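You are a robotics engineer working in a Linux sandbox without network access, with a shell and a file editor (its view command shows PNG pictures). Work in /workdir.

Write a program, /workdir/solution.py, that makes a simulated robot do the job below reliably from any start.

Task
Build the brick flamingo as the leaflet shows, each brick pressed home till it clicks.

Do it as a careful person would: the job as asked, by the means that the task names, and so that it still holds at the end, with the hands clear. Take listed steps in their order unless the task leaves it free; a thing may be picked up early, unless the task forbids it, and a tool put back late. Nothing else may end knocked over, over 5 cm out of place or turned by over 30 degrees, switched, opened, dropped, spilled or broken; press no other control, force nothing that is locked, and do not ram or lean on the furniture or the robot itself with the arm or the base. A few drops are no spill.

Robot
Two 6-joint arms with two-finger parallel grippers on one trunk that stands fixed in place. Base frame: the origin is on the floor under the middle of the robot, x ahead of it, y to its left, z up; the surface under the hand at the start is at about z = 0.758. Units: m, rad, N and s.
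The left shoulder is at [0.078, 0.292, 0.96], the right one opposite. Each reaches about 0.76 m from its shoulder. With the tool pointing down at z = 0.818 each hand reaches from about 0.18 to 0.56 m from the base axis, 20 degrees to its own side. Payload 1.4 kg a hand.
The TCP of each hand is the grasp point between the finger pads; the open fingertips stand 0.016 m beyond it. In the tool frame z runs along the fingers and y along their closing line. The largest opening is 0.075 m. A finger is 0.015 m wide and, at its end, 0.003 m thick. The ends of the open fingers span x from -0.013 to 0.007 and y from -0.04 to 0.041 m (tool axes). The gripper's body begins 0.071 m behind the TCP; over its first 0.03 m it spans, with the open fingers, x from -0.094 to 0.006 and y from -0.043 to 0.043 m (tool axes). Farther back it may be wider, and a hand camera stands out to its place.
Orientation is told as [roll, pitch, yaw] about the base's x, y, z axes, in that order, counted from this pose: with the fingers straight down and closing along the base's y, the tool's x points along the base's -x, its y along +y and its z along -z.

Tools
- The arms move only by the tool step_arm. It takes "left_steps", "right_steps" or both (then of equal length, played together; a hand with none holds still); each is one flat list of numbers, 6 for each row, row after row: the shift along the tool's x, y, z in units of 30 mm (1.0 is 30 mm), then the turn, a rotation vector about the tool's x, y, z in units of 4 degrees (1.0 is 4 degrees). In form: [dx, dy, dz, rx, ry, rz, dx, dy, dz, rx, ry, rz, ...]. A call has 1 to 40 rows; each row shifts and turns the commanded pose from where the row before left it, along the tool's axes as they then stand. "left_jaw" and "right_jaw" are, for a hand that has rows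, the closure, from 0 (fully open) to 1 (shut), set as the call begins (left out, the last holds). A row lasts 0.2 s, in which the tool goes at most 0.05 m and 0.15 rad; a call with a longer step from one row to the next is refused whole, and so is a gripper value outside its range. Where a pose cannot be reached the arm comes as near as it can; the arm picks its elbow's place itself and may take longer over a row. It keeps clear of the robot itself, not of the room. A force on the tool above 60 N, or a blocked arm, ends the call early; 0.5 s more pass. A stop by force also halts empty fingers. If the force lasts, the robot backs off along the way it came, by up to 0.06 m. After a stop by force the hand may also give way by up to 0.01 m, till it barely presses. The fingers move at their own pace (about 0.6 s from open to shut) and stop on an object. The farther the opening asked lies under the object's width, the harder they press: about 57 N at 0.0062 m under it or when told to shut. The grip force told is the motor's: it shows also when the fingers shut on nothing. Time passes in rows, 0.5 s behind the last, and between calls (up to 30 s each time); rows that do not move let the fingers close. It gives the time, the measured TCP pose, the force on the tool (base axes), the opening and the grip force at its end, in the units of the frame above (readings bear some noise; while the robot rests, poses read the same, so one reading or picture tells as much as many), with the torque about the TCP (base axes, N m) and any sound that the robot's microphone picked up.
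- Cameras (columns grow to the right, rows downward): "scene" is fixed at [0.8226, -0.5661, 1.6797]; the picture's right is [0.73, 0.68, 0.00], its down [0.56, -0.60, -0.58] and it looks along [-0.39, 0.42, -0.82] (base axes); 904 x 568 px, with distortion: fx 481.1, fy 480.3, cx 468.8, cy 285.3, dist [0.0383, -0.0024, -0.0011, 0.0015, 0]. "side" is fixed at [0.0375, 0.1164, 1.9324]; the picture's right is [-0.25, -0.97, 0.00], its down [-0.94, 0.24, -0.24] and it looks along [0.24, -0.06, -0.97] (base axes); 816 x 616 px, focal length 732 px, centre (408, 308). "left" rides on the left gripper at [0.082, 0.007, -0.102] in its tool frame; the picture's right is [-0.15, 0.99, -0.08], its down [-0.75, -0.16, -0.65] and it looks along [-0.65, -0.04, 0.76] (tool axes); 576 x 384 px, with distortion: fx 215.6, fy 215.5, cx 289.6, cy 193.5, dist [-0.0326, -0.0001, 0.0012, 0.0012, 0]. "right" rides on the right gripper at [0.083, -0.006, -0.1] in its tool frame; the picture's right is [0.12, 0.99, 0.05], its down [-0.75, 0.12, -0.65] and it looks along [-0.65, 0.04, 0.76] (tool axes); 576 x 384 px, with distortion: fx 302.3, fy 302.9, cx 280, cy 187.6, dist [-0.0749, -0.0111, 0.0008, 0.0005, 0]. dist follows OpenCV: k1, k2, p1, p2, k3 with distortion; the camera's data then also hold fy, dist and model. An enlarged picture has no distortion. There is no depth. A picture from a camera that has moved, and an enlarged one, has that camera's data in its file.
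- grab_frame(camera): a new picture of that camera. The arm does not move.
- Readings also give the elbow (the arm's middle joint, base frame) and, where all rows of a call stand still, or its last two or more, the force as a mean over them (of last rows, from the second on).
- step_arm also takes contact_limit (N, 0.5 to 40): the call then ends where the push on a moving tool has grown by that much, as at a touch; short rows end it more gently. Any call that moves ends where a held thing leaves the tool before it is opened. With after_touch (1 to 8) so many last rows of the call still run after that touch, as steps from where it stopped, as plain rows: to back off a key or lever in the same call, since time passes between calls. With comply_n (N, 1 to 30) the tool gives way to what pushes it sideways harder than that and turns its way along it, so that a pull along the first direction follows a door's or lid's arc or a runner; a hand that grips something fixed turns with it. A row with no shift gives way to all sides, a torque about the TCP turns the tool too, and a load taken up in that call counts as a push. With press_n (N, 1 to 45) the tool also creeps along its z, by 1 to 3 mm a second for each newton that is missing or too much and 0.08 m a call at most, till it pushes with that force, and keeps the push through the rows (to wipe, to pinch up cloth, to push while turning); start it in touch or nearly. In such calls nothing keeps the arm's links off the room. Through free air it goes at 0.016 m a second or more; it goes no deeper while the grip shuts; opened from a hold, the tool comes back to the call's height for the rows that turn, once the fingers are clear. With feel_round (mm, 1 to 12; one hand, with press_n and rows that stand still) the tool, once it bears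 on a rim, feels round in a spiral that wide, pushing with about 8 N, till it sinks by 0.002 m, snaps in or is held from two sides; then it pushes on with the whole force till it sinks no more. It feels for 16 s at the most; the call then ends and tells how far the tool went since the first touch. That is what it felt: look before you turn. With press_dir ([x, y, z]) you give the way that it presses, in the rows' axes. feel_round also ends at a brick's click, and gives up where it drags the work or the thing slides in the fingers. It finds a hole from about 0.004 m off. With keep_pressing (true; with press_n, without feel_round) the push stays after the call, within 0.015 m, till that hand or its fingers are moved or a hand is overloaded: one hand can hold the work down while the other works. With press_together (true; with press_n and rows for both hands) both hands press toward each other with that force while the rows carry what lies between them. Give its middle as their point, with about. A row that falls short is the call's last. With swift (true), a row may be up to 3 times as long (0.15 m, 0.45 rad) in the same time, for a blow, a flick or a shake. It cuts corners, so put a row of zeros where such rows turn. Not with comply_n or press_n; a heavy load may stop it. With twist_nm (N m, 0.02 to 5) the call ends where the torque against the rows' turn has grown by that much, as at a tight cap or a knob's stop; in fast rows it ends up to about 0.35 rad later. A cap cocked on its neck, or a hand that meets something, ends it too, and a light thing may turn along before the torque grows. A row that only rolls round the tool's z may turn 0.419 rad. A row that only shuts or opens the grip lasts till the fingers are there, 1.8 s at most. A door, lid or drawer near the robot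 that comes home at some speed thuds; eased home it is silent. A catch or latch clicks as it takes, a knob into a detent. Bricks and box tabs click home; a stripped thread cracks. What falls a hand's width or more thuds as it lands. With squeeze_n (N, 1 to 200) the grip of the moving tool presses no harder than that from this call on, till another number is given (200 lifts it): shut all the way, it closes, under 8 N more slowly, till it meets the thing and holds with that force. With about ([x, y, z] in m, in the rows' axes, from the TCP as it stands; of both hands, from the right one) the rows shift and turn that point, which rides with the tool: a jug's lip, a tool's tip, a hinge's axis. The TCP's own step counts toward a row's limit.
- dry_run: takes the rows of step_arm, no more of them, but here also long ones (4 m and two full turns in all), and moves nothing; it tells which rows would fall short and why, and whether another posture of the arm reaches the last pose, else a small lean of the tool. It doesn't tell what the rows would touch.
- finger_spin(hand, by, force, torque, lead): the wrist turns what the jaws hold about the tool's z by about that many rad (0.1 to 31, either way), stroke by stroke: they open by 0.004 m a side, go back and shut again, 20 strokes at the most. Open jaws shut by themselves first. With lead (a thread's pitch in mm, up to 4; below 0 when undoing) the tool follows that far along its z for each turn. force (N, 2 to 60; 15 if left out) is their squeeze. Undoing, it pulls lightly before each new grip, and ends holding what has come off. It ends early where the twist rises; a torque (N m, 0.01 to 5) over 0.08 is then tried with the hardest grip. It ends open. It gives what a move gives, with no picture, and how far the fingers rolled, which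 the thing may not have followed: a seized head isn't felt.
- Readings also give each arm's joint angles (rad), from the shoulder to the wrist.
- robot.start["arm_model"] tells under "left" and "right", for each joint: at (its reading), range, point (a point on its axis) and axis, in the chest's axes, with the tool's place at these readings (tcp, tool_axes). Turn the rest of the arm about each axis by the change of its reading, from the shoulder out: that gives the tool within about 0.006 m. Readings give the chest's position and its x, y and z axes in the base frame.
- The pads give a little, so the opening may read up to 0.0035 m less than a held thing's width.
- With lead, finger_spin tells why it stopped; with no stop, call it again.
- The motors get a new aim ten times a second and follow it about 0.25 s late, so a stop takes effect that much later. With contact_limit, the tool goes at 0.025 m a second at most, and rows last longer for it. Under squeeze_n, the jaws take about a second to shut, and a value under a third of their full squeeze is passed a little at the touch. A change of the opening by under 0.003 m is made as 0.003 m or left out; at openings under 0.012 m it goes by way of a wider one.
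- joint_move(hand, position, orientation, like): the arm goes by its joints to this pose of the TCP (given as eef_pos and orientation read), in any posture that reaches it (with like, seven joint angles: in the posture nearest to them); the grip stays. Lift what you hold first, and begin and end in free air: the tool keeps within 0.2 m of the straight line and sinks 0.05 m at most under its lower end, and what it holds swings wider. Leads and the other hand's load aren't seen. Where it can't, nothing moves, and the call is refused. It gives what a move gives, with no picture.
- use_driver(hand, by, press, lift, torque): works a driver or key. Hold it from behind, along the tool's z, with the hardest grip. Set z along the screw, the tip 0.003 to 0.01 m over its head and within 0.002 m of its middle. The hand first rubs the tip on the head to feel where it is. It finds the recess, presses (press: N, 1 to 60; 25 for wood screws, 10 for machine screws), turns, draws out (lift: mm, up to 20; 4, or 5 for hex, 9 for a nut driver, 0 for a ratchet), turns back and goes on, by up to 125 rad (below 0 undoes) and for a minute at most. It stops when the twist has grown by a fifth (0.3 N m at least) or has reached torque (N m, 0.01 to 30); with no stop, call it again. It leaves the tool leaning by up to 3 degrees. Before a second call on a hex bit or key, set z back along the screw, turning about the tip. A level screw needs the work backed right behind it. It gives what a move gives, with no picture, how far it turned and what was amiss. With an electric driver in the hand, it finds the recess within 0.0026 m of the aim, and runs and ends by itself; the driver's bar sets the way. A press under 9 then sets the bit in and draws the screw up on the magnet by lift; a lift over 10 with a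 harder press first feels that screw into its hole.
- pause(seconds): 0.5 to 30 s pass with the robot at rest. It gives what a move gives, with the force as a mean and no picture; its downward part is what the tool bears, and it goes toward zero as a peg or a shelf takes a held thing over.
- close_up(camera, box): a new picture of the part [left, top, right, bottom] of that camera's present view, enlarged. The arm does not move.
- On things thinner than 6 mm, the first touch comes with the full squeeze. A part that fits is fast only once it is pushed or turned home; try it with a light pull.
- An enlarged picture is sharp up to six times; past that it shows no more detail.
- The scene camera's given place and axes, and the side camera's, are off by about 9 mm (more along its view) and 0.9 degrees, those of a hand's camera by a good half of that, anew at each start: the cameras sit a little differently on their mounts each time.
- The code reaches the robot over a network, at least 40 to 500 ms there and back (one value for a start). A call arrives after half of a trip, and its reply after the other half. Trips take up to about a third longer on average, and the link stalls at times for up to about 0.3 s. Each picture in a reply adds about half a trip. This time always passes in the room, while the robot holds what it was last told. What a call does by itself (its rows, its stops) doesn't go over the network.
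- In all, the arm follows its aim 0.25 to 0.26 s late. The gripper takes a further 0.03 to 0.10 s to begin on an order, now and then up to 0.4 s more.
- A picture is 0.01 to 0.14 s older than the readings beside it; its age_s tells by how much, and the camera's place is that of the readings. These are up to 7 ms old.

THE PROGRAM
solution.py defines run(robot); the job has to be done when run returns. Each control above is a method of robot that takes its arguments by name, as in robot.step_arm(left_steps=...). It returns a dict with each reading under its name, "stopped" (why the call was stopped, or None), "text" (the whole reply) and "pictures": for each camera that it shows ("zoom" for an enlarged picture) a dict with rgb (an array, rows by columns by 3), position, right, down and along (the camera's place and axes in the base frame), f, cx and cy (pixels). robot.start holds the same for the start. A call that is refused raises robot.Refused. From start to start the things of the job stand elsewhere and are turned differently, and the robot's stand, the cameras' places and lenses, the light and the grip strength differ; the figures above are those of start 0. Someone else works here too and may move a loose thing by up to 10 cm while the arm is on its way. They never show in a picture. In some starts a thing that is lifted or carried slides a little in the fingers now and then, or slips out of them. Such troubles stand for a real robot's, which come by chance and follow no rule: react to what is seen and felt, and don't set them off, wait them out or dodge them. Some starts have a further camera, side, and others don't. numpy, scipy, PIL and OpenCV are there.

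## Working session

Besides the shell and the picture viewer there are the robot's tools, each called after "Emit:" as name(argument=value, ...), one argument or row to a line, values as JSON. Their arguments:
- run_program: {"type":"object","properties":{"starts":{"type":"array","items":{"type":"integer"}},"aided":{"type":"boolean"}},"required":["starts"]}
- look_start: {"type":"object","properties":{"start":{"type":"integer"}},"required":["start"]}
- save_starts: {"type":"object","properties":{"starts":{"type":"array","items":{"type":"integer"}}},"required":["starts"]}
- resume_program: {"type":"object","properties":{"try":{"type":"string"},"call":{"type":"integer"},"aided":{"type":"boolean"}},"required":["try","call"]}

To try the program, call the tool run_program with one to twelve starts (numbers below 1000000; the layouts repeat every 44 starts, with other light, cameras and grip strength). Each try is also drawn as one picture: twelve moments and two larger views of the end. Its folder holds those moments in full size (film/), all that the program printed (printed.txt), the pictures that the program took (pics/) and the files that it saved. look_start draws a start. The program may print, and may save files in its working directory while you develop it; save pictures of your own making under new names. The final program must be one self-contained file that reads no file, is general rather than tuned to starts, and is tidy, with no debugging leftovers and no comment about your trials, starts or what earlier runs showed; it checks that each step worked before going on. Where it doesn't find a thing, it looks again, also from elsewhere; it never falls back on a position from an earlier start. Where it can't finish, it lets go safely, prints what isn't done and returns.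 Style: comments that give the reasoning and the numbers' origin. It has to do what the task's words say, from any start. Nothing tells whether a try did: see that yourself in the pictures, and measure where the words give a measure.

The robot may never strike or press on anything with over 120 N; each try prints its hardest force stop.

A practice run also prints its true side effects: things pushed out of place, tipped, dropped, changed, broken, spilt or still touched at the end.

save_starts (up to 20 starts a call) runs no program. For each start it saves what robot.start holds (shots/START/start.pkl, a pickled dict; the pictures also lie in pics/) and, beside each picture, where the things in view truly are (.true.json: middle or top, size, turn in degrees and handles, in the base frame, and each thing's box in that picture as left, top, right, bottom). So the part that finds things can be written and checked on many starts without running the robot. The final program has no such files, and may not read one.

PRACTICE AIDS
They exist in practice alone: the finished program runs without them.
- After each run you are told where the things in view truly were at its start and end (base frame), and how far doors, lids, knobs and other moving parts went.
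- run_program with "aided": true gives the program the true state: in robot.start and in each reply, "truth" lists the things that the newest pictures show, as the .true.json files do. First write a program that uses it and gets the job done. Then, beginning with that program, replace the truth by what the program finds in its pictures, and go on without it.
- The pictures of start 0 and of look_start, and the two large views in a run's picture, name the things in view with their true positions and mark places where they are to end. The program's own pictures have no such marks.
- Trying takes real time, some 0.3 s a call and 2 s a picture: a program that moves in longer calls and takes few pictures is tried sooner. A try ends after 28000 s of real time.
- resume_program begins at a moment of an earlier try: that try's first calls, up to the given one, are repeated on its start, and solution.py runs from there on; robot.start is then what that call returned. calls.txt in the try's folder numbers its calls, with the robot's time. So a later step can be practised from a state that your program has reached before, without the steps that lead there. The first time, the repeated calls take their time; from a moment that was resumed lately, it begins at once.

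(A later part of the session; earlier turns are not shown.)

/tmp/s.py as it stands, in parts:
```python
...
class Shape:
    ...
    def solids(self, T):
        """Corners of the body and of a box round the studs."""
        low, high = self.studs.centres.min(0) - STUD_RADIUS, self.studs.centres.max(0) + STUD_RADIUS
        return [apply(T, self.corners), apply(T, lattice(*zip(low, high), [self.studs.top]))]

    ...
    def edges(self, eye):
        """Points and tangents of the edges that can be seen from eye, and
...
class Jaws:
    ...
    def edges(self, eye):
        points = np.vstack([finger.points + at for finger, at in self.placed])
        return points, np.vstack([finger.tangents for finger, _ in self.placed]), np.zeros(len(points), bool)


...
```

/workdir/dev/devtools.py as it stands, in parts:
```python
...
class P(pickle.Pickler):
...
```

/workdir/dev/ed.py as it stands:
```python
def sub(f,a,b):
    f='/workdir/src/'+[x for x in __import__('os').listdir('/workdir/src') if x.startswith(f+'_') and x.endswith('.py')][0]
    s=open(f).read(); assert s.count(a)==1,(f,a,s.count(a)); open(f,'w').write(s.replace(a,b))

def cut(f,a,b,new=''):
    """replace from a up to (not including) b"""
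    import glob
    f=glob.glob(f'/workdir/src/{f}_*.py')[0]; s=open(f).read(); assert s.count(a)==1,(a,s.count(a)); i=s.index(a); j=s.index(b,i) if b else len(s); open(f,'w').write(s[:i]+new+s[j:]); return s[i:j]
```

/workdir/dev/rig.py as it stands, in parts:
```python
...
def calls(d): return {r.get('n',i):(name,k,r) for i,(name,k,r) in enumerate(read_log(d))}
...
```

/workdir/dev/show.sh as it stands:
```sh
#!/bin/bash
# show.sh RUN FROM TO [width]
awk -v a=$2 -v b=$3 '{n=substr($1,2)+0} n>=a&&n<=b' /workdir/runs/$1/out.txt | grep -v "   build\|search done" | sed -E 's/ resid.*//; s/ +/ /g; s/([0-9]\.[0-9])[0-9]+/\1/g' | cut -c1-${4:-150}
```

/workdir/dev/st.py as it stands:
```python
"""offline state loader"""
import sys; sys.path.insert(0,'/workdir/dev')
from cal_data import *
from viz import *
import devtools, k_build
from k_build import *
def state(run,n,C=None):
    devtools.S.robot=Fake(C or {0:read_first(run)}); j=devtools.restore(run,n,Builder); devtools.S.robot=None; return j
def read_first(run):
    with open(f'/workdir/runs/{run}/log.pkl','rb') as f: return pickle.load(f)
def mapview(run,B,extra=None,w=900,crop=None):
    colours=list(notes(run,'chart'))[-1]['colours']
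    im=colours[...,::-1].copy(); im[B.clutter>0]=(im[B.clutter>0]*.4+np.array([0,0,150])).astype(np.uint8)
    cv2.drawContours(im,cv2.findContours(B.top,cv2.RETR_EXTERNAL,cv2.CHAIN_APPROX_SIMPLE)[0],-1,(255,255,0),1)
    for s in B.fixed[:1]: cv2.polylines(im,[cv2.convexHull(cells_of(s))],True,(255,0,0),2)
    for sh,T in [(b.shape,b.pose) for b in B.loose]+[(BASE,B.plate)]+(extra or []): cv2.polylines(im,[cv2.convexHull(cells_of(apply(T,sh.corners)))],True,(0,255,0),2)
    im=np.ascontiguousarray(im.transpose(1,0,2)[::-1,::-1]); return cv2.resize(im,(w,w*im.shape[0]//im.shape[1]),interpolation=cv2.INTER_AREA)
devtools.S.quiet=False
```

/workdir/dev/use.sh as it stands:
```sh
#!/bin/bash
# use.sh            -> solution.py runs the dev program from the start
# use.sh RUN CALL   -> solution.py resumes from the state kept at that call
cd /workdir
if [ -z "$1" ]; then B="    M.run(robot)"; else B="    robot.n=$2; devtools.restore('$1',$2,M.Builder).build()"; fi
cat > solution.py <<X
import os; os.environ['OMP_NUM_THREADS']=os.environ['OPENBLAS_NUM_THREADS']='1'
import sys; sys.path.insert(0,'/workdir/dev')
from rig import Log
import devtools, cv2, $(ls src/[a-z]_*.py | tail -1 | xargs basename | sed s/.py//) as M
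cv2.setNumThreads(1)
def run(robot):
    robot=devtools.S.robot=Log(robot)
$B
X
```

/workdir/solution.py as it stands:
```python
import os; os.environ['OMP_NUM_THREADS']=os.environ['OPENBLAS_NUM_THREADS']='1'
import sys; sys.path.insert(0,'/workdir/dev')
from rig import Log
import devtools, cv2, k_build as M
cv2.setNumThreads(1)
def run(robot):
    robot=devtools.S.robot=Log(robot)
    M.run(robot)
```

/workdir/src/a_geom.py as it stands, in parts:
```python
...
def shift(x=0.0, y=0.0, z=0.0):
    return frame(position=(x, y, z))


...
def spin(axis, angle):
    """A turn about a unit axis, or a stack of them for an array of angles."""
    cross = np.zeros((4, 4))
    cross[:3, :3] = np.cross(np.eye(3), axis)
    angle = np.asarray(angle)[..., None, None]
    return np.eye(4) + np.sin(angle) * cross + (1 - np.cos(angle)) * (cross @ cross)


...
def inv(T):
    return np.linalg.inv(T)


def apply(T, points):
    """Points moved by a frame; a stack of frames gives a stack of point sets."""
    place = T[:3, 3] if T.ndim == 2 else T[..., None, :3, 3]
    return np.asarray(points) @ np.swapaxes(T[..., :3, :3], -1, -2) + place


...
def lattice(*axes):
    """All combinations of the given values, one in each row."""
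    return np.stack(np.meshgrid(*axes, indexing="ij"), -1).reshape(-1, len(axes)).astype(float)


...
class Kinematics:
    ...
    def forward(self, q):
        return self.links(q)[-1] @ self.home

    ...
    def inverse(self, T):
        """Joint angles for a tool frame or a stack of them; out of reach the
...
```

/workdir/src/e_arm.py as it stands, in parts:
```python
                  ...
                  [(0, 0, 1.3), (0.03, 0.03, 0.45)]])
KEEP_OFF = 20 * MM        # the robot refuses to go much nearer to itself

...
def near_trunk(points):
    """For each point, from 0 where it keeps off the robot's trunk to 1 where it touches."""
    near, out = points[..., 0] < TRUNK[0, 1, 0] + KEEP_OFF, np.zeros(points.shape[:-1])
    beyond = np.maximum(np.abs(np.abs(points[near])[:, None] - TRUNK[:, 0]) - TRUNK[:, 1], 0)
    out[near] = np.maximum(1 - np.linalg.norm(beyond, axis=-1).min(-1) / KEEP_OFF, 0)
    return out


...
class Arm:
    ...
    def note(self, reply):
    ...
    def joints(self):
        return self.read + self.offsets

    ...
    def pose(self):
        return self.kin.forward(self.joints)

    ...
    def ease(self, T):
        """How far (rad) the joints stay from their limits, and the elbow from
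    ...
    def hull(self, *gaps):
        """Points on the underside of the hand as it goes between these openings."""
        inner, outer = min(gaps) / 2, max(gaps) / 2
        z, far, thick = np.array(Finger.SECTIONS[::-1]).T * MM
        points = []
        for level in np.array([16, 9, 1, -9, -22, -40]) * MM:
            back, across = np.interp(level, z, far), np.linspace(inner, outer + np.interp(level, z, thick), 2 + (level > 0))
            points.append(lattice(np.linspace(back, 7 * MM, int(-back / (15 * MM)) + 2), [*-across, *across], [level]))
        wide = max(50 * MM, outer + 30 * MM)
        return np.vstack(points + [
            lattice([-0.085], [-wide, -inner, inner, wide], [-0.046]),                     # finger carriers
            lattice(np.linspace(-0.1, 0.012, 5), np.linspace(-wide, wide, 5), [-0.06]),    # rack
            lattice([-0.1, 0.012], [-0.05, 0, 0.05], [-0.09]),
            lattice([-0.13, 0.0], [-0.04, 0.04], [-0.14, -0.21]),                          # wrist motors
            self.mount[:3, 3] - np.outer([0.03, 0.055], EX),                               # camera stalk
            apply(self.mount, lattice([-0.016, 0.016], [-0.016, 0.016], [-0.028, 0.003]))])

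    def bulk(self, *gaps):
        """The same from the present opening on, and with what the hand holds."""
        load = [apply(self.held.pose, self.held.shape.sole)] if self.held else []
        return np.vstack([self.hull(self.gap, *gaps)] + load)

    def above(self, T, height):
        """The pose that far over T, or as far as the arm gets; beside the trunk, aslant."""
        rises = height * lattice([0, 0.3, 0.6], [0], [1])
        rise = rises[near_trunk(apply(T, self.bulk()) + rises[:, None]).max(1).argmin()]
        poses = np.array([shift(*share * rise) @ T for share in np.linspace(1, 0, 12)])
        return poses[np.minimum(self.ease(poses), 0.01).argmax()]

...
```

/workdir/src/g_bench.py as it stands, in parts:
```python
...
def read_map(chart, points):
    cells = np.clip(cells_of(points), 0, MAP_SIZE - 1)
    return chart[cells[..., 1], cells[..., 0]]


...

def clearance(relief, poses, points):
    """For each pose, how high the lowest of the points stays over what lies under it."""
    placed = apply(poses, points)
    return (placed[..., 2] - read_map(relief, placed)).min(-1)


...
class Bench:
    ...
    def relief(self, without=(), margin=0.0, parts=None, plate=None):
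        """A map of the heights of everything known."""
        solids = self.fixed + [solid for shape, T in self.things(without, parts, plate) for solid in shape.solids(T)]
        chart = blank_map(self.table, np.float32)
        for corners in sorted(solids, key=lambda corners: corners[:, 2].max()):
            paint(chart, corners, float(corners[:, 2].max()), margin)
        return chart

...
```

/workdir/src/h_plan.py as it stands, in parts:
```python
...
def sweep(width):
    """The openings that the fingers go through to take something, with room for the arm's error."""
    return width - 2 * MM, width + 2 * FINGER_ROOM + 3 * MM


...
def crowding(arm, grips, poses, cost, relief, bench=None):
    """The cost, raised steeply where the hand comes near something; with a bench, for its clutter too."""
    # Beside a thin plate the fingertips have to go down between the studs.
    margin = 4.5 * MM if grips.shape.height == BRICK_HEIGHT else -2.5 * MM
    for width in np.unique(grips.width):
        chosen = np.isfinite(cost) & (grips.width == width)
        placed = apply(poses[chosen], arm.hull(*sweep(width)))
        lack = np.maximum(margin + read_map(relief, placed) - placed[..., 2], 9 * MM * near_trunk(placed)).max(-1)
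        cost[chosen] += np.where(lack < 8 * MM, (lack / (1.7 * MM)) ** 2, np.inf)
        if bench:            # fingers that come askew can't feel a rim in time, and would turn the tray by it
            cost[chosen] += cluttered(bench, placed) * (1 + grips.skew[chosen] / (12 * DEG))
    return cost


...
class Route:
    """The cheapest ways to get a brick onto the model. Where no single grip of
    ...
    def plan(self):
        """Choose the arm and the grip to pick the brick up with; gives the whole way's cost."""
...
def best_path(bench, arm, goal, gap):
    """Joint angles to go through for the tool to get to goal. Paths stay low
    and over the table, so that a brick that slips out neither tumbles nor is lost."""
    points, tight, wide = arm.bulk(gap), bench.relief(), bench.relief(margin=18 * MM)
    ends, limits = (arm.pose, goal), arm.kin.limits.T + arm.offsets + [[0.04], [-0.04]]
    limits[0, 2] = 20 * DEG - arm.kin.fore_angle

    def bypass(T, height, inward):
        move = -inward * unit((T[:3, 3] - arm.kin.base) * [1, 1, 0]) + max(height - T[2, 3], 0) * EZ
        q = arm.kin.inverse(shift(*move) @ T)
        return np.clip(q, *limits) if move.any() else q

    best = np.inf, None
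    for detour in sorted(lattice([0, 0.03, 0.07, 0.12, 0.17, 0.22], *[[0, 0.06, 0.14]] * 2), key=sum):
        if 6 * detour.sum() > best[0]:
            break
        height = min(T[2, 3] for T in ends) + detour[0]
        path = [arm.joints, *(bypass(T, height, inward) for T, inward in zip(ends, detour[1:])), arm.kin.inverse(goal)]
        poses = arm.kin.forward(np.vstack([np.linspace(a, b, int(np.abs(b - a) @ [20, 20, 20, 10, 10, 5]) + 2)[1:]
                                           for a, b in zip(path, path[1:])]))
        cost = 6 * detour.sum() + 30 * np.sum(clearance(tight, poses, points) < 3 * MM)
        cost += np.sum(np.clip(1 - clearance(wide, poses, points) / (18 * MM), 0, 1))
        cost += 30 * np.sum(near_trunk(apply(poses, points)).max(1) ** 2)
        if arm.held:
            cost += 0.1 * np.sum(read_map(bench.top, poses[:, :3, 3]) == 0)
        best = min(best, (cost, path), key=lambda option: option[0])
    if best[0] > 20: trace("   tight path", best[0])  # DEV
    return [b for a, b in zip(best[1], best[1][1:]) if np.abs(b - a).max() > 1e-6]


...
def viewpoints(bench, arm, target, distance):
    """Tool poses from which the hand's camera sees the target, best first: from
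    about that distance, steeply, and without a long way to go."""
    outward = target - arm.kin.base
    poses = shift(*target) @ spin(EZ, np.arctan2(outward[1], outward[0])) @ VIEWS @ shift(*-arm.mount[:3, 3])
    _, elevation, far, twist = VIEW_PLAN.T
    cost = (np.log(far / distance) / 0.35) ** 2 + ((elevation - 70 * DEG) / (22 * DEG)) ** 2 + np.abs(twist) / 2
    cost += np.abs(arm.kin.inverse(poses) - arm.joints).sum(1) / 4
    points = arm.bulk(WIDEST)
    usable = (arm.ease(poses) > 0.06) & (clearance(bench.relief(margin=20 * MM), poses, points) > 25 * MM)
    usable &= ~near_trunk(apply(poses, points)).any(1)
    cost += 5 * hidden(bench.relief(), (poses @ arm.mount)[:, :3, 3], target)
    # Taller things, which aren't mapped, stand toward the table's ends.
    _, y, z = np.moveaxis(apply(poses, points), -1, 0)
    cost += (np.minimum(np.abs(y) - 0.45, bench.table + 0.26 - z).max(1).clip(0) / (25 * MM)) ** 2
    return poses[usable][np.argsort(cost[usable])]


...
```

View /tmp/b.png

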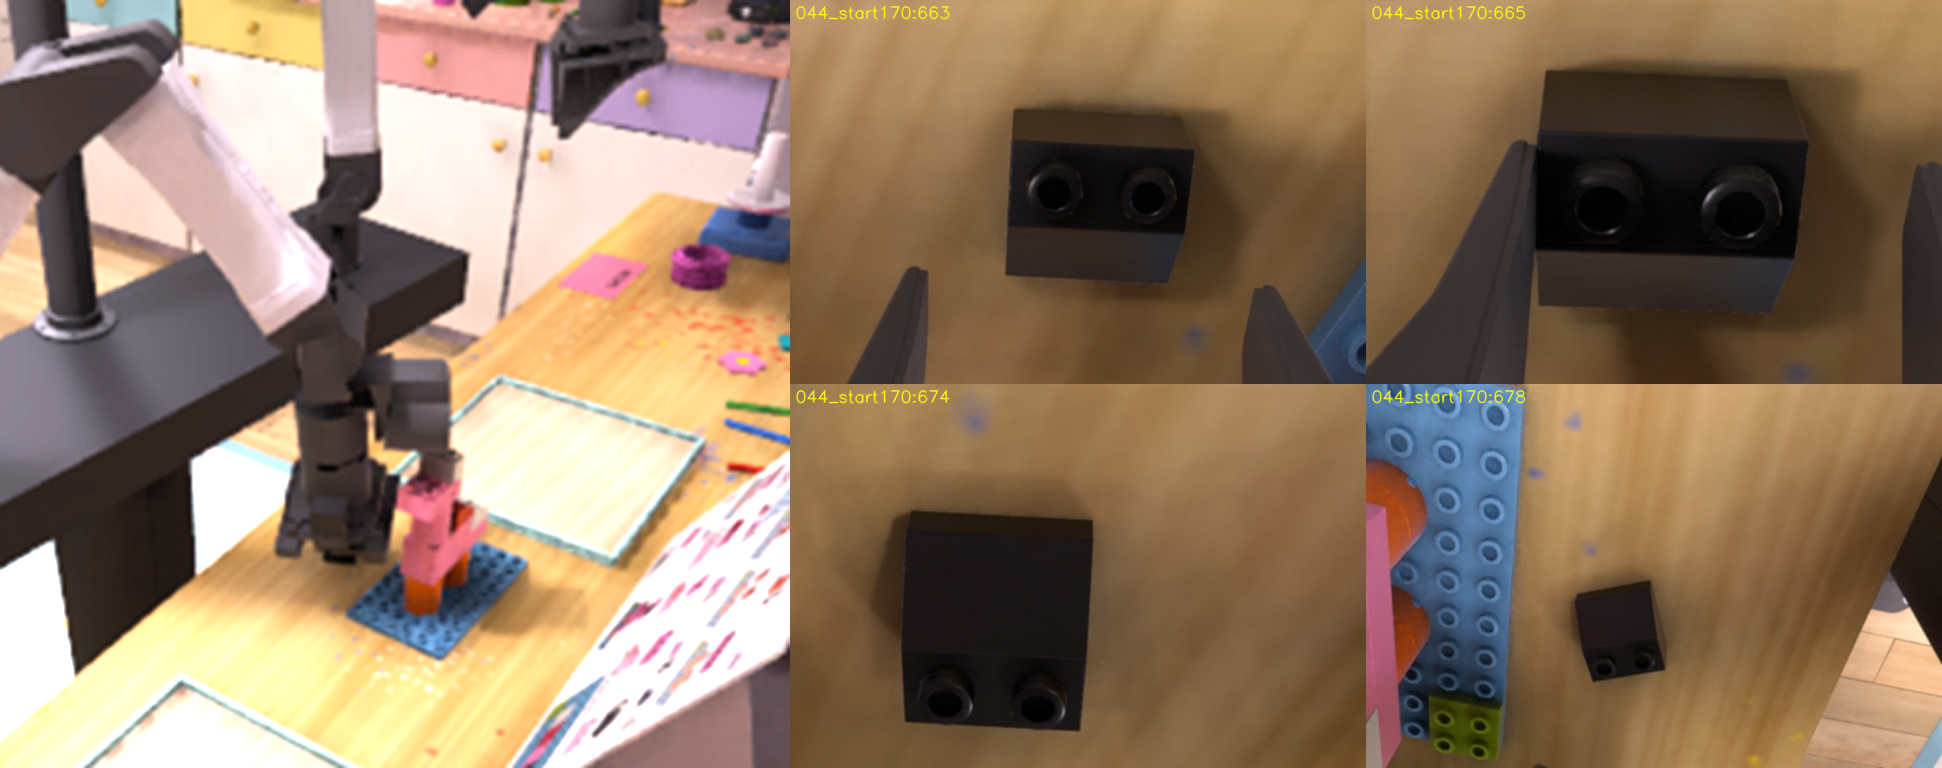

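```bash
cd /workdir && cat src/a_geom.py | sed -n 1,186p; python3 - <<'E'
import sys; sys.path.insert(0,'/workdir/dev')
from st import *
run='044_start170'
C=calls(run); j=state(run,659,C); a=j.arms[1]; a.note(C[668][2])
np.set_printoptions(precision=3,suppress=True)
print(a.model)
sh,slot=FLAMINGO[13]
top=np.vstack(sh.solids(j.bench.plate@slot)[1:])
q=a.joints.copy(); print(q); q[5]=0; T=a.kin.forward(q); print(apply(inv(T),top))
E
```

```text
import contextlib
import itertools
import re

import cv2
import numpy as np
from scipy import optimize
from scipy.spatial import ConvexHull
from scipy.spatial.transform import Rotation

MM = 0.001
DEG = np.pi / 180
EX, EY, EZ = np.eye(3)
from devtools import trace, keep, mmdeg, checkpoint  # DEV


# ----------------------------------------------------------------------------
# Rigid frames (4 x 4 matrices)
# ----------------------------------------------------------------------------

def frame(rotation=None, position=(0, 0, 0)):
    T = np.eye(4)
    if rotation is not None:
        T[:3, :3] = rotation
    T[:3, 3] = position
    return T


def shift(x=0.0, y=0.0, z=0.0):
    return frame(position=(x, y, z))


def turn(rotvec):
    return frame(cv2.Rodrigues(np.asarray(rotvec, float))[0])


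def spin(axis, angle):
    """A turn about a unit axis, or a stack of them for an array of angles."""
    cross = np.zeros((4, 4))
    cross[:3, :3] = np.cross(np.eye(3), axis)
    angle = np.asarray(angle)[..., None, None]
    return np.eye(4) + np.sin(angle) * cross + (1 - np.cos(angle)) * (cross @ cross)


def rotvec_of(T):
    return Rotation.from_matrix(T[:3, :3]).as_rotvec()


def inv(T):
    return np.linalg.inv(T)


def apply(T, points):
    """Points moved by a frame; a stack of frames gives a stack of point sets."""
    place = T[:3, 3] if T.ndim == 2 else T[..., None, :3, 3]
    return np.asarray(points) @ np.swapaxes(T[..., :3, :3], -1, -2) + place


def unit(v):
    return v / (np.linalg.norm(v, axis=-1, keepdims=True) + 1e-12)


def norm(v):
    return float(np.linalg.norm(v))


def bell(vectors, width):
    return np.exp(-np.square(vectors / width).sum(-1))


def cheapest(costs):
    return np.unravel_index(np.argmin(costs), np.shape(costs))


def lattice(*axes):
    """All combinations of the given values, one in each row."""
    return np.stack(np.meshgrid(*axes, indexing="ij"), -1).reshape(-1, len(axes)).astype(float)


def from_twist(v):
    """Frame from six numbers: a shift and a rotation vector."""
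    return frame(turn(v[3:])[:3, :3], v[:3])


def to_twist(T):
    return np.r_[T[:3, 3], rotvec_of(T)]


def yaw_of(T):
    return np.arctan2(T[1, 0], T[0, 0])


def tilt_of(T):
    return float(np.arccos(np.clip(T[2, 2], -1, 1)))


def upright(T):
    return shift(*T[:3, 3]) @ spin(EZ, yaw_of(T))


def wrap(angle, period=2 * np.pi):
    return (angle + period / 2) % period - period / 2


def straight_way(*frames):
    """Closely spaced frames from the first, which is left out, through the others."""
    way = []
    for A, B in zip(frames, frames[1:]):
        twist = to_twist(inv(A) @ B)
        count = int(max(norm(twist[:3]) / (15 * MM), norm(twist[3:]) / (8 * DEG))) + 1
        way += [A @ from_twist(twist * (k + 1) / count) for k in range(count)]
    return np.array(way)


# ----------------------------------------------------------------------------
# Arm kinematics
# ----------------------------------------------------------------------------

FINGERS_DOWN = frame(np.diag([-1.0, 1.0, -1.0]))   # the pose that reads [0, 0, 0]


class Kinematics:
    """One arm: swing, shoulder, elbow, wrist pitch, wrist side, roll.

    Angles count from the posture with the upper arm upright, the forearm ahead
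    and the fingers down. The lengths are those of robot.start["arm_model"].
    """

    AXES = np.array([EZ, EY, EY, EY, EX, EZ])

    def __init__(self, model, chest):
        used = [0, 1, 3, 4, 5, 6]                    # the third joint is fixed
        zero = np.array([0, 0, 1, 1, 1, 0]) * np.pi / 2
        T, points, limits = frame(position=chest), [], []
        for j, reading, own_axis in zip(used, zero, self.AXES):
            axis, point = np.array(model["axis"][j]), np.array(model["point"][j])
            points.append(apply(T, point))
            sign = np.sign(T[:3, :3] @ axis @ own_axis)
            limits.append(np.sort(sign * (np.array(model["range"][j]) - reading)))
            T = T @ shift(*point) @ turn(axis * (reading - model["at"][j])) @ shift(*-point)
        self.points, self.limits = np.array(points), np.array(limits)
        self.home = shift(*apply(T, model["tcp"])) @ FINGERS_DOWN
        swing, shoulder, elbow, wrist, side, _ = self.points
        self.base = np.r_[swing[:2], shoulder[2]]
        self.shoulder_out = shoulder[0] - swing[0]
        self.upper, self.fore = norm(elbow - shoulder), norm(wrist - elbow)
        self.fore_angle = np.arctan2(*(wrist - elbow)[[0, 2]])
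        self.wrist_drop = wrist[2] - side[2]
        self.wrist_in_tool = apply(inv(self.home), np.r_[wrist[:2], side[2]])

    def links(self, q):
        """How each link has moved from the zero posture; q may be a stack."""
        T, out = np.eye(4), []
        for angle, axis, point in zip(np.moveaxis(q, -1, 0), self.AXES, self.points):
            T = T @ shift(*point) @ spin(axis, angle) @ shift(*-point)
            out.append(T)
        return out

    def forward(self, q):
        return self.links(q)[-1] @ self.home

    def torques(self, q, point, force):
        """What the joints must give for the hand to push with a force at a point."""
        return np.array([np.cross(apply(link, on_axis) - point, link[:3, :3] @ axis) @ force
                         for link, axis, on_axis in zip(self.links(q), self.AXES, self.points)])

    def inverse(self, T):
        """Joint angles for a tool frame or a stack of them; out of reach the
        elbow comes out straight."""
        R = T[..., :3, :3]
        w = T[..., :3, 3] + R @ self.wrist_in_tool - self.base
        swing = np.arctan2(w[..., 1], w[..., 0])
        c, s = np.cos(swing)[..., None], np.sin(swing)[..., None]
        M = R * [-1, 1, -1]
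        ahead, left = c * M[..., 0, :] + s * M[..., 1, :], c * M[..., 1, :] - s * M[..., 0, :]
        pitch = np.arctan2(ahead[..., 2], M[..., 2, 2])
        side = -np.arcsin(np.clip(left[..., 2], -1, 1))
        roll = np.arctan2(left[..., 0], left[..., 1])
        r = np.hypot(w[..., 0], w[..., 1]) - self.shoulder_out + self.wrist_drop * np.sin(pitch)
        z = w[..., 2] + self.wrist_drop * np.cos(pitch)
        cosine = (r * r + z * z - self.upper ** 2 - self.fore ** 2) / (2 * self.upper * self.fore)
        bend = np.arccos(np.clip(cosine, -1, 1))
        shoulder = np.arctan2(r, z) - np.arctan2(self.fore * np.sin(bend),
                                                 self.upper + self.fore * np.cos(bend))
        elbow = bend - self.fore_angle
        return np.stack([swing, shoulder, elbow, pitch - shoulder - elbow, side, roll], -1)
{'at': [0.48293, 0.17261, 0.0, 1.67133, 1.29416, 1.56294, 0.47962], 'range': [[-2.58309, 3.01942], [-1.53589, 2.05949], [0.0, 0.0], [0.03491, 3.05433], [-1.53589, 1.53589], [0.03491, 3.10669], [-2.05949, 2.05949]], 'point': [[0.06, -0.3, -0.0409], [0.0777, -0.2907, 0.0], [0.0777, -0.2907, 0.0], [0.1179, -0.2696, 0.2601], [0.3411, -0.1526, 0.2517], [0.3763, -0.1341, 0.1779], [0.3413, -0.1522, 0.1424]], 'axis': [[0.0, 0.0, 1.0], [-0.4644, 0.8856, 0.0], [0.0, 0.0, 0.0], [-0.4644, 0.8856, 0.0], [-0.4644, 0.8856, 0.0], [-0.8856, -0.4644, -0.0033], [-0.0007, 0.0084, -1.0]], 'slides': [False, False, False, False, False, False, False], 'tcp': [0.2973, -0.1512, 0.0115], 'tool_axes': [[-1.0, -0.0034, 0.0006], [-0.0034, 1.0, 0.0084], [-0.0007, 0.0084, -1.0]]}
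[ 0.62   0.651  0.257 -0.979  0.172 -1.664]
[[-0.113  0.005 -0.14 ]
 [-0.135 -0.008 -0.141]
 [-0.108 -0.003 -0.142]
 [-0.13  -0.016 -0.143]]
```

```bash
cd /workdir && grep -n "clearance(\|\.bulk(\|\.hull(" src/*.py dev/*.py | cut -c1-170; python3 - <<'E'
import sys; sys.path.insert(0,'dev')
from ed import *
sub('e','''            lattice([-0.13, 0.0], [-0.04, 0.04], [-0.14, -0.21]),                          # wrist motors
''','')
sub('e','''KEEP_OFF = 20''','''# The underside of the wrist's motors, from where their axes cross (tool axes, unrolled).
WRIST = lattice(np.linspace(-0.09, 0.035, 5), [-0.034, 0, 0.034], [0.03])
KEEP_OFF = 20''')
sub('e','''    def above(self, T, height):''','''    def placed(self, poses, points):
        """Where points of the hand lie at these tool poses, and with them those of the wrist, which doesn't roll along."""
        wrists = poses @ shift(*self.kin.wrist_in_tool) @ spin(EZ, self.kin.inverse(poses)[..., 5])
        return np.concatenate([apply(poses, points), apply(wrists, WRIST)], -2)

    def above(self, T, height):''')
sub('e','near_trunk(apply(T, self.bulk()) + rises','near_trunk(self.placed(T, self.bulk()) + rises')
sub('g','''def clearance(relief, poses, points):
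    """For each pose, how high the lowest of the points stays over what lies under it."""
    placed = apply(poses, points)
''','''def clearance(relief, placed):
    """For each set of points, how high the lowest one stays over what lies under it."""
''')
sub('h','placed = apply(poses[chosen], arm.hull(*sweep(width)))','placed = arm.placed(poses[chosen], arm.hull(*sweep(width)))')
sub('h','''        cost = 6 * detour.sum() + 30 * np.sum(clearance(tight, poses, points) < 3 * MM)
        cost += np.sum(np.clip(1 - clearance(wide, poses, points) / (18 * MM), 0, 1))
        cost += 30 * np.sum(near_trunk(apply(poses, points)).max(1) ** 2)
''','''        placed = arm.placed(poses, points)
        cost = 6 * detour.sum() + 30 * np.sum(clearance(tight, placed) < 3 * MM)
        cost += np.sum(np.clip(1 - clearance(wide, placed) / (18 * MM), 0, 1))
        cost += 30 * np.sum(near_trunk(placed).max(1) ** 2)
''')
sub('h','''    points = arm.bulk(WIDEST)
    usable = (arm.ease(poses) > 0.06) & (clearance(bench.relief(margin=20 * MM), poses, points) > 25 * MM)
    usable &= ~near_trunk(apply(poses, points)).any(1)
''','''    placed = arm.placed(poses, arm.bulk(WIDEST))
    usable = (arm.ease(poses) > 0.06) & (clearance(bench.relief(margin=20 * MM), placed) > 25 * MM)
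    usable &= ~near_trunk(placed).any(1)
''')
sub('h','np.moveaxis(apply(poses, points), -1, 0)','np.moveaxis(placed, -1, 0)')
E
python3 - <<'E'
import sys,time; sys.path.insert(0,'/workdir/dev')
from st import *
run='044_start170'
C=calls(run); j=state(run,659,C); a=j.arms[1]
np.set_printoptions(precision=3,suppress=True)
b=[b for b in j.bench.loose if b.shape is BLACK_SLOPE][0]
t=time.time(); r=Route(j.bench,j.arms,b); print(r.plan(),r.arm.hand,r.arm.kin.inverse(b.pose@r.grip),time.time()-t)
a.note(C[668][2]); print(clearance(j.bench.relief([b]),a.placed(a.pose,a.bulk())), a.kin.wrist_in_tool)
E
grep -a -l "forearm\|blocked" runs/*/out.txt; grep -a -h "blocked" runs/*/out.txt | cut -c1-200
```

```text
src/e_arm.py:139:        return np.vstack([self.hull(self.gap, *gaps)] + load)
src/e_arm.py:144:        rise = rises[near_trunk(apply(T, self.bulk()) + rises[:, None]).max(1).argmin()]
src/g_bench.py:64:def clearance(relief, poses, points):
src/h_plan.py:111:        placed = apply(poses[chosen], arm.hull(*sweep(width)))
src/h_plan.py:353:    points, tight, wide = arm.bulk(gap), bench.relief(), bench.relief(margin=18 * MM)
src/h_plan.py:370:        cost = 6 * detour.sum() + 30 * np.sum(clearance(tight, poses, points) < 3 * MM)
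src/h_plan.py:371:        cost += np.sum(np.clip(1 - clearance(wide, poses, points) / (18 * MM), 0, 1))
src/h_plan.py:395:    points = arm.bulk(WIDEST)
src/h_plan.py:396:    usable = (arm.ease(poses) > 0.06) & (clearance(bench.relief(margin=20 * MM), poses, points) > 25 * MM)
src/k_build.py:24:            return cluttered(bench, apply(T @ grip, arm.hull(*sweep(span))))
dev/approach.py:18:        h=lambda: cluttered(B,apply(b.pose@grip,arm.hull(*sweep(span))))
dev/approach.py:25:        H=apply(b.pose@grip,arm.hull(*sweep(span))[:12]); H[:,2]=b.pose[2,3]+.01
2.511541525880292 right [ 0.828  0.648  0.191 -0.891  0.166  1.262] 0.029815196990966797
-0.08351011699359134 [-0.044 -0.    -0.166]
runs/034_start96/out.txt
runs/044_start170/out.txt
#1454    push stopped the right arm stopped: stopped in row 20 (right hand): the arm was blocked (hand on something outside); the commanded pose is now the measured one
#669 INTERRUPTED the right arm stopped: stopped in row 2 (right hand): the arm was blocked (forearm on something outside); the commanded pose is now the measured one
```

```bash
cd /workdir && python3 - <<'E'
import sys,time; sys.path.insert(0,'/workdir/dev')
from st import *
run='044_start170'
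C=calls(run); j=state(run,659,C); a=j.arms[1]
np.set_printoptions(precision=3,suppress=True)
b=[b for b in j.bench.loose if b.shape is BLACK_SLOPE][0]
for n in (664,668):
    a.note(C[n][2]); P=a.placed(a.pose,a.bulk()); c=P[:,2]-read_map(j.bench.relief([b]),P)
    for k in np.argsort(c)[:5]: print(k,len(P),P[k],apply(inv(a.pose),P[k]),c[k])
E
```

```text
97 154 [ 0.425 -0.067  0.821] [-0.085  0.052 -0.046] -0.07693999337773827
142 154 [ 0.432 -0.066  0.913] [-0.072  0.062 -0.136] 0.010240275440962732
2 154 [ 0.314 -0.028  0.772] [-0.005 -0.025  0.016] 0.014147760238156781
1 154 [ 0.316 -0.027  0.772] [-0.005 -0.024  0.016] 0.01419923412245816
0 154 [ 0.317 -0.026  0.772] [-0.005 -0.022  0.016] 0.014250708006759538
97 154 [ 0.432 -0.064  0.819] [-0.085  0.052 -0.046] -0.08351011699359134
107 154 [ 0.426 -0.056  0.835] [-0.072  0.052 -0.06 ] -0.06745509476801281
142 154 [ 0.437 -0.065  0.91 ] [-0.072  0.062 -0.136] 0.007968646931565182
2 154 [ 0.322 -0.025  0.768] [-0.005 -0.025  0.016] 0.010228873829163376
1 154 [ 0.323 -0.024  0.768] [-0.005 -0.024  0.016] 0.010311349413723803
```

```bash
cd /workdir && python3 - <<'E'
import sys; sys.path.insert(0,'dev')
from ed import *
sub('e','''# The underside of the wrist's motors, from where their axes cross (tool axes, unrolled).
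WRIST = lattice(np.linspace(-0.09, 0.035, 5), [-0.034, 0, 0.034], [0.03])''','''# Points 15 mm under the wrist's motors, from where their axes cross (tool axes, unrolled).
WRIST = lattice(np.linspace(-0.09, 0.035, 6), [-0.033, 0, 0.033], [0.045])''')
E
dev/show.sh 044_start155 651 890 170 | grep -v -E "measure|hover" | head -90
```

```text
#651 left None
#651 BUILT 12
#651 -- state, built 12 t 1414 cpu 95.3
#651 plan (19.9)
#651 pick left white 1x2 brick [424 -119 761] lean [20] twist 0 pad [0.0 0.0 15] [-0.8 1.1 -0.8 -0.6 -0.2 -0.7]
#653 again white 1x2 brick 0.3 False [1.2 -7.0 1.8] 0.4 () 46.6
#653 INTERRUPTED the white 1x2 brick is no longer there
#655 -- state, built 12 t 1422 cpu 96.6
#659 new white 1x2 brick [422 -120 761] -88.6 0
#659 plan (20.1)
#659 pick left white 1x2 brick [422 -120 761] lean [20] twist 0 pad [0.0 0.0 19] [-0.8 1.2 -0.8 -0.5 0.2 0.8]
#663 again white 1x2 brick 0.0 False [-4.3 -1.4 12] 3.5 () 54.2
#663 INTERRUPTED the white 1x2 brick is no longer there
#665 -- state, built 12 t 1438 cpu 98.2
#669 new white 1x2 brick [421 -119 761] -88.6 0
#669 plan (24.7)
#669 pick right white 1x2 brick [421 -119 761] lean [0.0] twist 0 pad [0.0 0.0 13] [0.5 0.8 -0.0 -0.7 -0.0 1.0]
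#671 again white 1x2 brick 0.7 True [0.8 1.3 2.2] 1.1 ((white 1x2 brick 107)) 107
#673 down 0.8 [0.0 -0.3 -0.0] [-1.3 -1.0 2.4]
#674 settled [0.3 0.3 0.5]
#675 gently 31.5 [0.3 0.0 -0.0]
#678 hold 0.9 [-0.3 0.1 -0.7 -0.5 0.0 -0.2] 30.9
#678 deliver [inf inf] 21.4
#678 put right white 1x2 brick [342 48 758] 180
#680 hold 0.9 [-0.1 0.0 -0.2 -0.0 -0.3 0.0] 30.9
#681 landed [-0.1 -0.0 1.6 0.0 0.1 0.0]
#685 left brick 0.9 [0.9 6.1 1.1 -0.0 0.3 0.3]
#685 -- state, built 12 t 1470 cpu 100
#685 plan (17.9)
#685 pick left white 1x2 brick [342 48 760] lean [0.0] twist 0 pad [0.0 0.0 13] [-0.6 0.7 0.1 -0.8 0.0 0.6]
#689 again white 1x2 brick 0.2 False [-2.3 -9.2 -6.8] 19.2 () 33.5
#689 INTERRUPTED the white 1x2 brick is no longer there
#691 -- state, built 12 t 1480 cpu 102
#695 new white 1x2 brick [341 42 759] 0.3 0
#695 plan (18.4)
#695 pick left white 1x2 brick [341 42 759] lean [10] twist 0 pad [0.0 0.0 18] [-0.7 0.6 0.2 -0.9 -0.1 -0.7]
#699 again white 1x2 brick 0.2 False [-0.2 -12 -18] 4.8 () 86
#699 INTERRUPTED the white 1x2 brick is no longer there
#701 -- state, built 12 t 1496 cpu 103
#705 new white 1x2 brick [341 41 759] 0.5 0
#705 plan (23.5)
#705 pick left white 1x2 brick [341 41 759] lean [0.0] twist 0 pad [0.0 0.0 13] [-0.6 0.7 0.0 -0.8 0.0 0.6]
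#709 again white 1x2 brick 0.0 False [-0.6 -2.2 -1.1] 0.3 () 3.4
#709 INTERRUPTED the white 1x2 brick is no longer there
#711 -- state, built 12 t 1514 cpu 105
#715 new white 1x2 brick [341 42 759] 0.5 0
#715 plan (24.4)
#715 rake right white 1x2 brick [341 42 759] [-16 -58 0.0] [0.9 0.6 0.1 -1.1 -0.0 1.3]
#717 again white 1x2 brick 0.8 True [1.2 1.4 0.5] 0.2 () 116
#719 down 0.8 [-0.0 0.6 -0.4] [-1.2 -2.1 2.0]
#720 settled [-0.6 -0.8 -0.4]
#721 hooked [-0.8 0.5 3.1]
#726 left brick 0.9 [-0.1 -0.1 -2.4 -0.7 -0.2 -0.5]
#728 again white 1x2 brick 0.9 True [-3.4 3.8 -0.6] 0.9 ((white 1x2 brick 121)) 120
#728 -- state, built 12 t 1538 cpu 108
#728 plan (18.2)
#728 pick left white 1x2 brick [323 -11 758] lean [0.0] twist 0 pad [0.0 0.0 13] [-0.8 0.8 -0.0 -0.7 0.0 0.8]
#732 again white 1x2 brick 0.0 False [-0.3 -2.2 3.4] 9.9 () -15.3
#732 INTERRUPTED the white 1x2 brick is no longer there
#734 -- state, built 12 t 1550 cpu 110
#738 new white 1x2 brick [323 -11 758] 0.7 0
#738 plan (18.7)
#738 pick left white 1x2 brick [323 -11 758] lean [10] twist 0 pad [0.0 0.0 18] [-0.8 0.6 0.1 -0.9 -0.1 -0.6]
#742 again white 1x2 brick 0.6 True [1.6 -4.4 -1.2] 0.5 () 99.8
#744 down 0.9 [0.8 2.3 1.9] [0.4 -1.4 0.6]
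#747 settled [-0.0 0.1 -0.2]
#748 gently 15.3 [-1.2 -0.1 -0.2]
#751 hold 0.6 [0.5 0.0 1.8 -0.1 -0.3 -0.1] 14.7
#751 deliver [11 inf] 29.9
#753 attach left white 1x2 brick [-0.3 0.6 -0.3 -0.4 0.0 0.2] lean 9.8
#755 hold 0.6 [0.0 0.0 -0.0 0.3 -0.0 -0.0] 14.7
#763 landed
#765 press 12 
#767 press 26 
#775 landed
#777 press 12 
#779 press 26 
#797 landed
#799 press 12 
#801 press 26 
#803 press 40 
#805 press 40 
#807 press 40 
#821 landed
#823 press 12 
#825 press 26 
#839 landed
#841 press 12 
#843 press 26 
#845 press 40 
```

```bash
cd /workdir && cat dev/build.py dev/lint.py src/header.txt src/f_calib.py; cat > src/header.txt <<'E'
"""Builds the leaflet's brick flamingo on its base plate.

The arms are soft and read some millimetres and degrees wrong, while a brick
has to meet its studs within a millimetre. So whatever matters is measured in
the hand cameras' pictures, by fitting the known shapes to their edges.

1. Survey. The fingers show how each camera sits on its hand, and views of the
   base plate from many postures give the joints' zero errors. Then the
   leaflet, the trays and other clutter are mapped and the bricks are found.
2. For each brick, in the leaflet's order, an arm and a grip are chosen that
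   suit both where it lies and where it goes. If there is none, it is put down
   and taken anew on the way, or first drawn nearer.
3. The brick is lined up over its studs, from pictures that show both, set down
   and pushed ever harder till it is heard to click and seen to be down.
4. If a joint was heard to spring meanwhile, the model is pressed together again.

Every step is checked. One that went wrong raises Interrupted, upon which the
hand is lifted clear and the work is planned anew from what is then seen.
Units are metres, radians and newtons; frames are 4 x 4 matrices.
"""

E
python3 dev/build.py && python3 dev/lint.py solution.py; wc solution.py; cp solution.py bak/solution_045.py; dev/use.sh; cp -r src bak/src_045
```

```text
"""src/*.py -> solution.py (or the given file), without the lines marked DEV"""
import glob,re,sys
out=open('/workdir/src/header.txt').read()
for f in sorted(glob.glob('/workdir/src/[a-z]_*.py')):
    lines=[l for l in open(f).read().split('\n') if not l.rstrip().endswith('# DEV') and not re.match(r'from [a-z]_\w+ import \*',l)]
    out+='\n'.join(lines).strip('\n')+'\n\n\n'
out=out.rstrip('\n')+'\n'
open(sys.argv[1] if len(sys.argv)>1 else '/workdir/solution.py','w').write(out)
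print(len(out.split('\n')),'lines; longest',max(map(len,out.split('\n'))))
"""undefined and unused names in the built file"""
import sys,symtable,builtins,re,ast
src=open(sys.argv[1]).read(); top=symtable.symtable(src,'s','exec')
G={}; exec(src,G); defined=set(G)
def walk(t):
    for s in t.get_symbols():
        if t.get_name()!='top' and s.is_global() and s.is_referenced() and s.get_name() not in defined and not hasattr(builtins,s.get_name()): print('undefined',s.get_name(),'in',t.get_name())
    for c in t.get_children(): walk(c)
walk(top)
T=ast.parse(src); loads={n.attr for n in ast.walk(T) if isinstance(n,ast.Attribute) and isinstance(n.ctx,ast.Load)}|{n.id for n in ast.walk(T) if isinstance(n,ast.Name) and isinstance(n.ctx,ast.Load)}
stores={n.attr for n in ast.walk(T) if isinstance(n,ast.Attribute) and isinstance(n.ctx,ast.Store)}|{n.name for n in ast.walk(T) if isinstance(n,(ast.FunctionDef,ast.ClassDef))}|defined
print('unused',sorted(x for x in stores-loads if not x.startswith('_')))
for f in ast.walk(T):
    if isinstance(f,ast.FunctionDef):
        L={n.id for n in ast.walk(f) if isinstance(n,ast.Name) and isinstance(n.ctx,ast.Load)}
        U=({n.id for n in ast.walk(f) if isinstance(n,ast.Name) and isinstance(n.ctx,ast.Store)}|{a.arg for a in f.args.args})-L-{'_','self'}
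        if U: print('unused in',f.name,U)
"""Builds the brick flamingo."""

from e_arm import *


def calibrate(views):
    """Find the arms' errors from views of the base plate, which lies level and
    still: (arm, joint readings, plate in the camera frame) each. Sets them in
    the arms and gives the plate's frame."""
    arms = list(dict.fromkeys(arm for arm, _, _ in views))
    arm, read, seen = views[-1]
    first = upright(arm.told.forward(read) @ arm.mount @ seen)
    # Unknowns in units of their usual size. Of the joints' zeros the wrist's are off
    # the most; the fingers' outline has left little doubt about the camera's mount;
    # and in the starting posture the tool's place, unlike its turn, is read well.
    usual = np.r_[np.array([0.5, 0.5, 0.5, 2.5, 2.5, 2.5]) * DEG, [0.5 * MM] * 3, [0.4 * DEG] * 3, [1.5 * MM] * 3]

    def unpack(x):
        errors = {}
        for arm, error in zip(arms, x[4:].reshape(len(arms), -1) * usual):
            stand = (arm.told.forward(arm.first) - arm.told.forward(arm.first + error[:6]))[:3, 3] + error[12:]
            errors[arm] = stand, error[:6], from_twist(error[6:12]) @ arm.mount
        return shift(*x[:3] * MM) @ first @ spin(EZ, x[3] * DEG), errors

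    def misfit(x, weights):
        (plate, errors), rows = unpack(x), []
        for (arm, read, seen), weight in zip(views, weights):
            stand, offsets, mount = errors[arm]
            off = inv(plate) @ shift(*stand) @ arm.told.forward(read + offsets) @ mount @ seen
            rows.append(weight * to_twist(nearest_turn(BASE, off, np.eye(4))) / np.repeat([1.5 * MM, 0.3 * DEG], 3))
        return np.concatenate(rows + [x[4:]])

    x, weights = np.zeros(4 + len(arms) * len(usual)), np.ones(len(views))
    for _ in range(3):                  # views that disagree with the rest lose weight
        x = optimize.least_squares(misfit, x, args=[weights], max_nfev=4, x_scale=30).x
        worst = np.abs(misfit(x, np.ones(len(views)))[:6 * len(views)]).reshape(-1, 6).max(1)
        weights = 1 / np.hypot(1, worst / 2)
    plate, errors = unpack(x)
    for arm, (stand, offsets, mount) in errors.items():
        arm.kin, arm.offsets, arm.mount = Kinematics(arm.model, arm.chest + stand), offsets, mount
    trace("calibrated", worst, plate[:3, 3] / MM, yaw_of(plate) / DEG, [arm.offsets / DEG for arm in arms])  # DEV
    return plate
2587 lines; longest 132
unused []
unused in edges {'eye'}
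unused in fitting {'arm'}
  2586  16835 134079 solution.py
```

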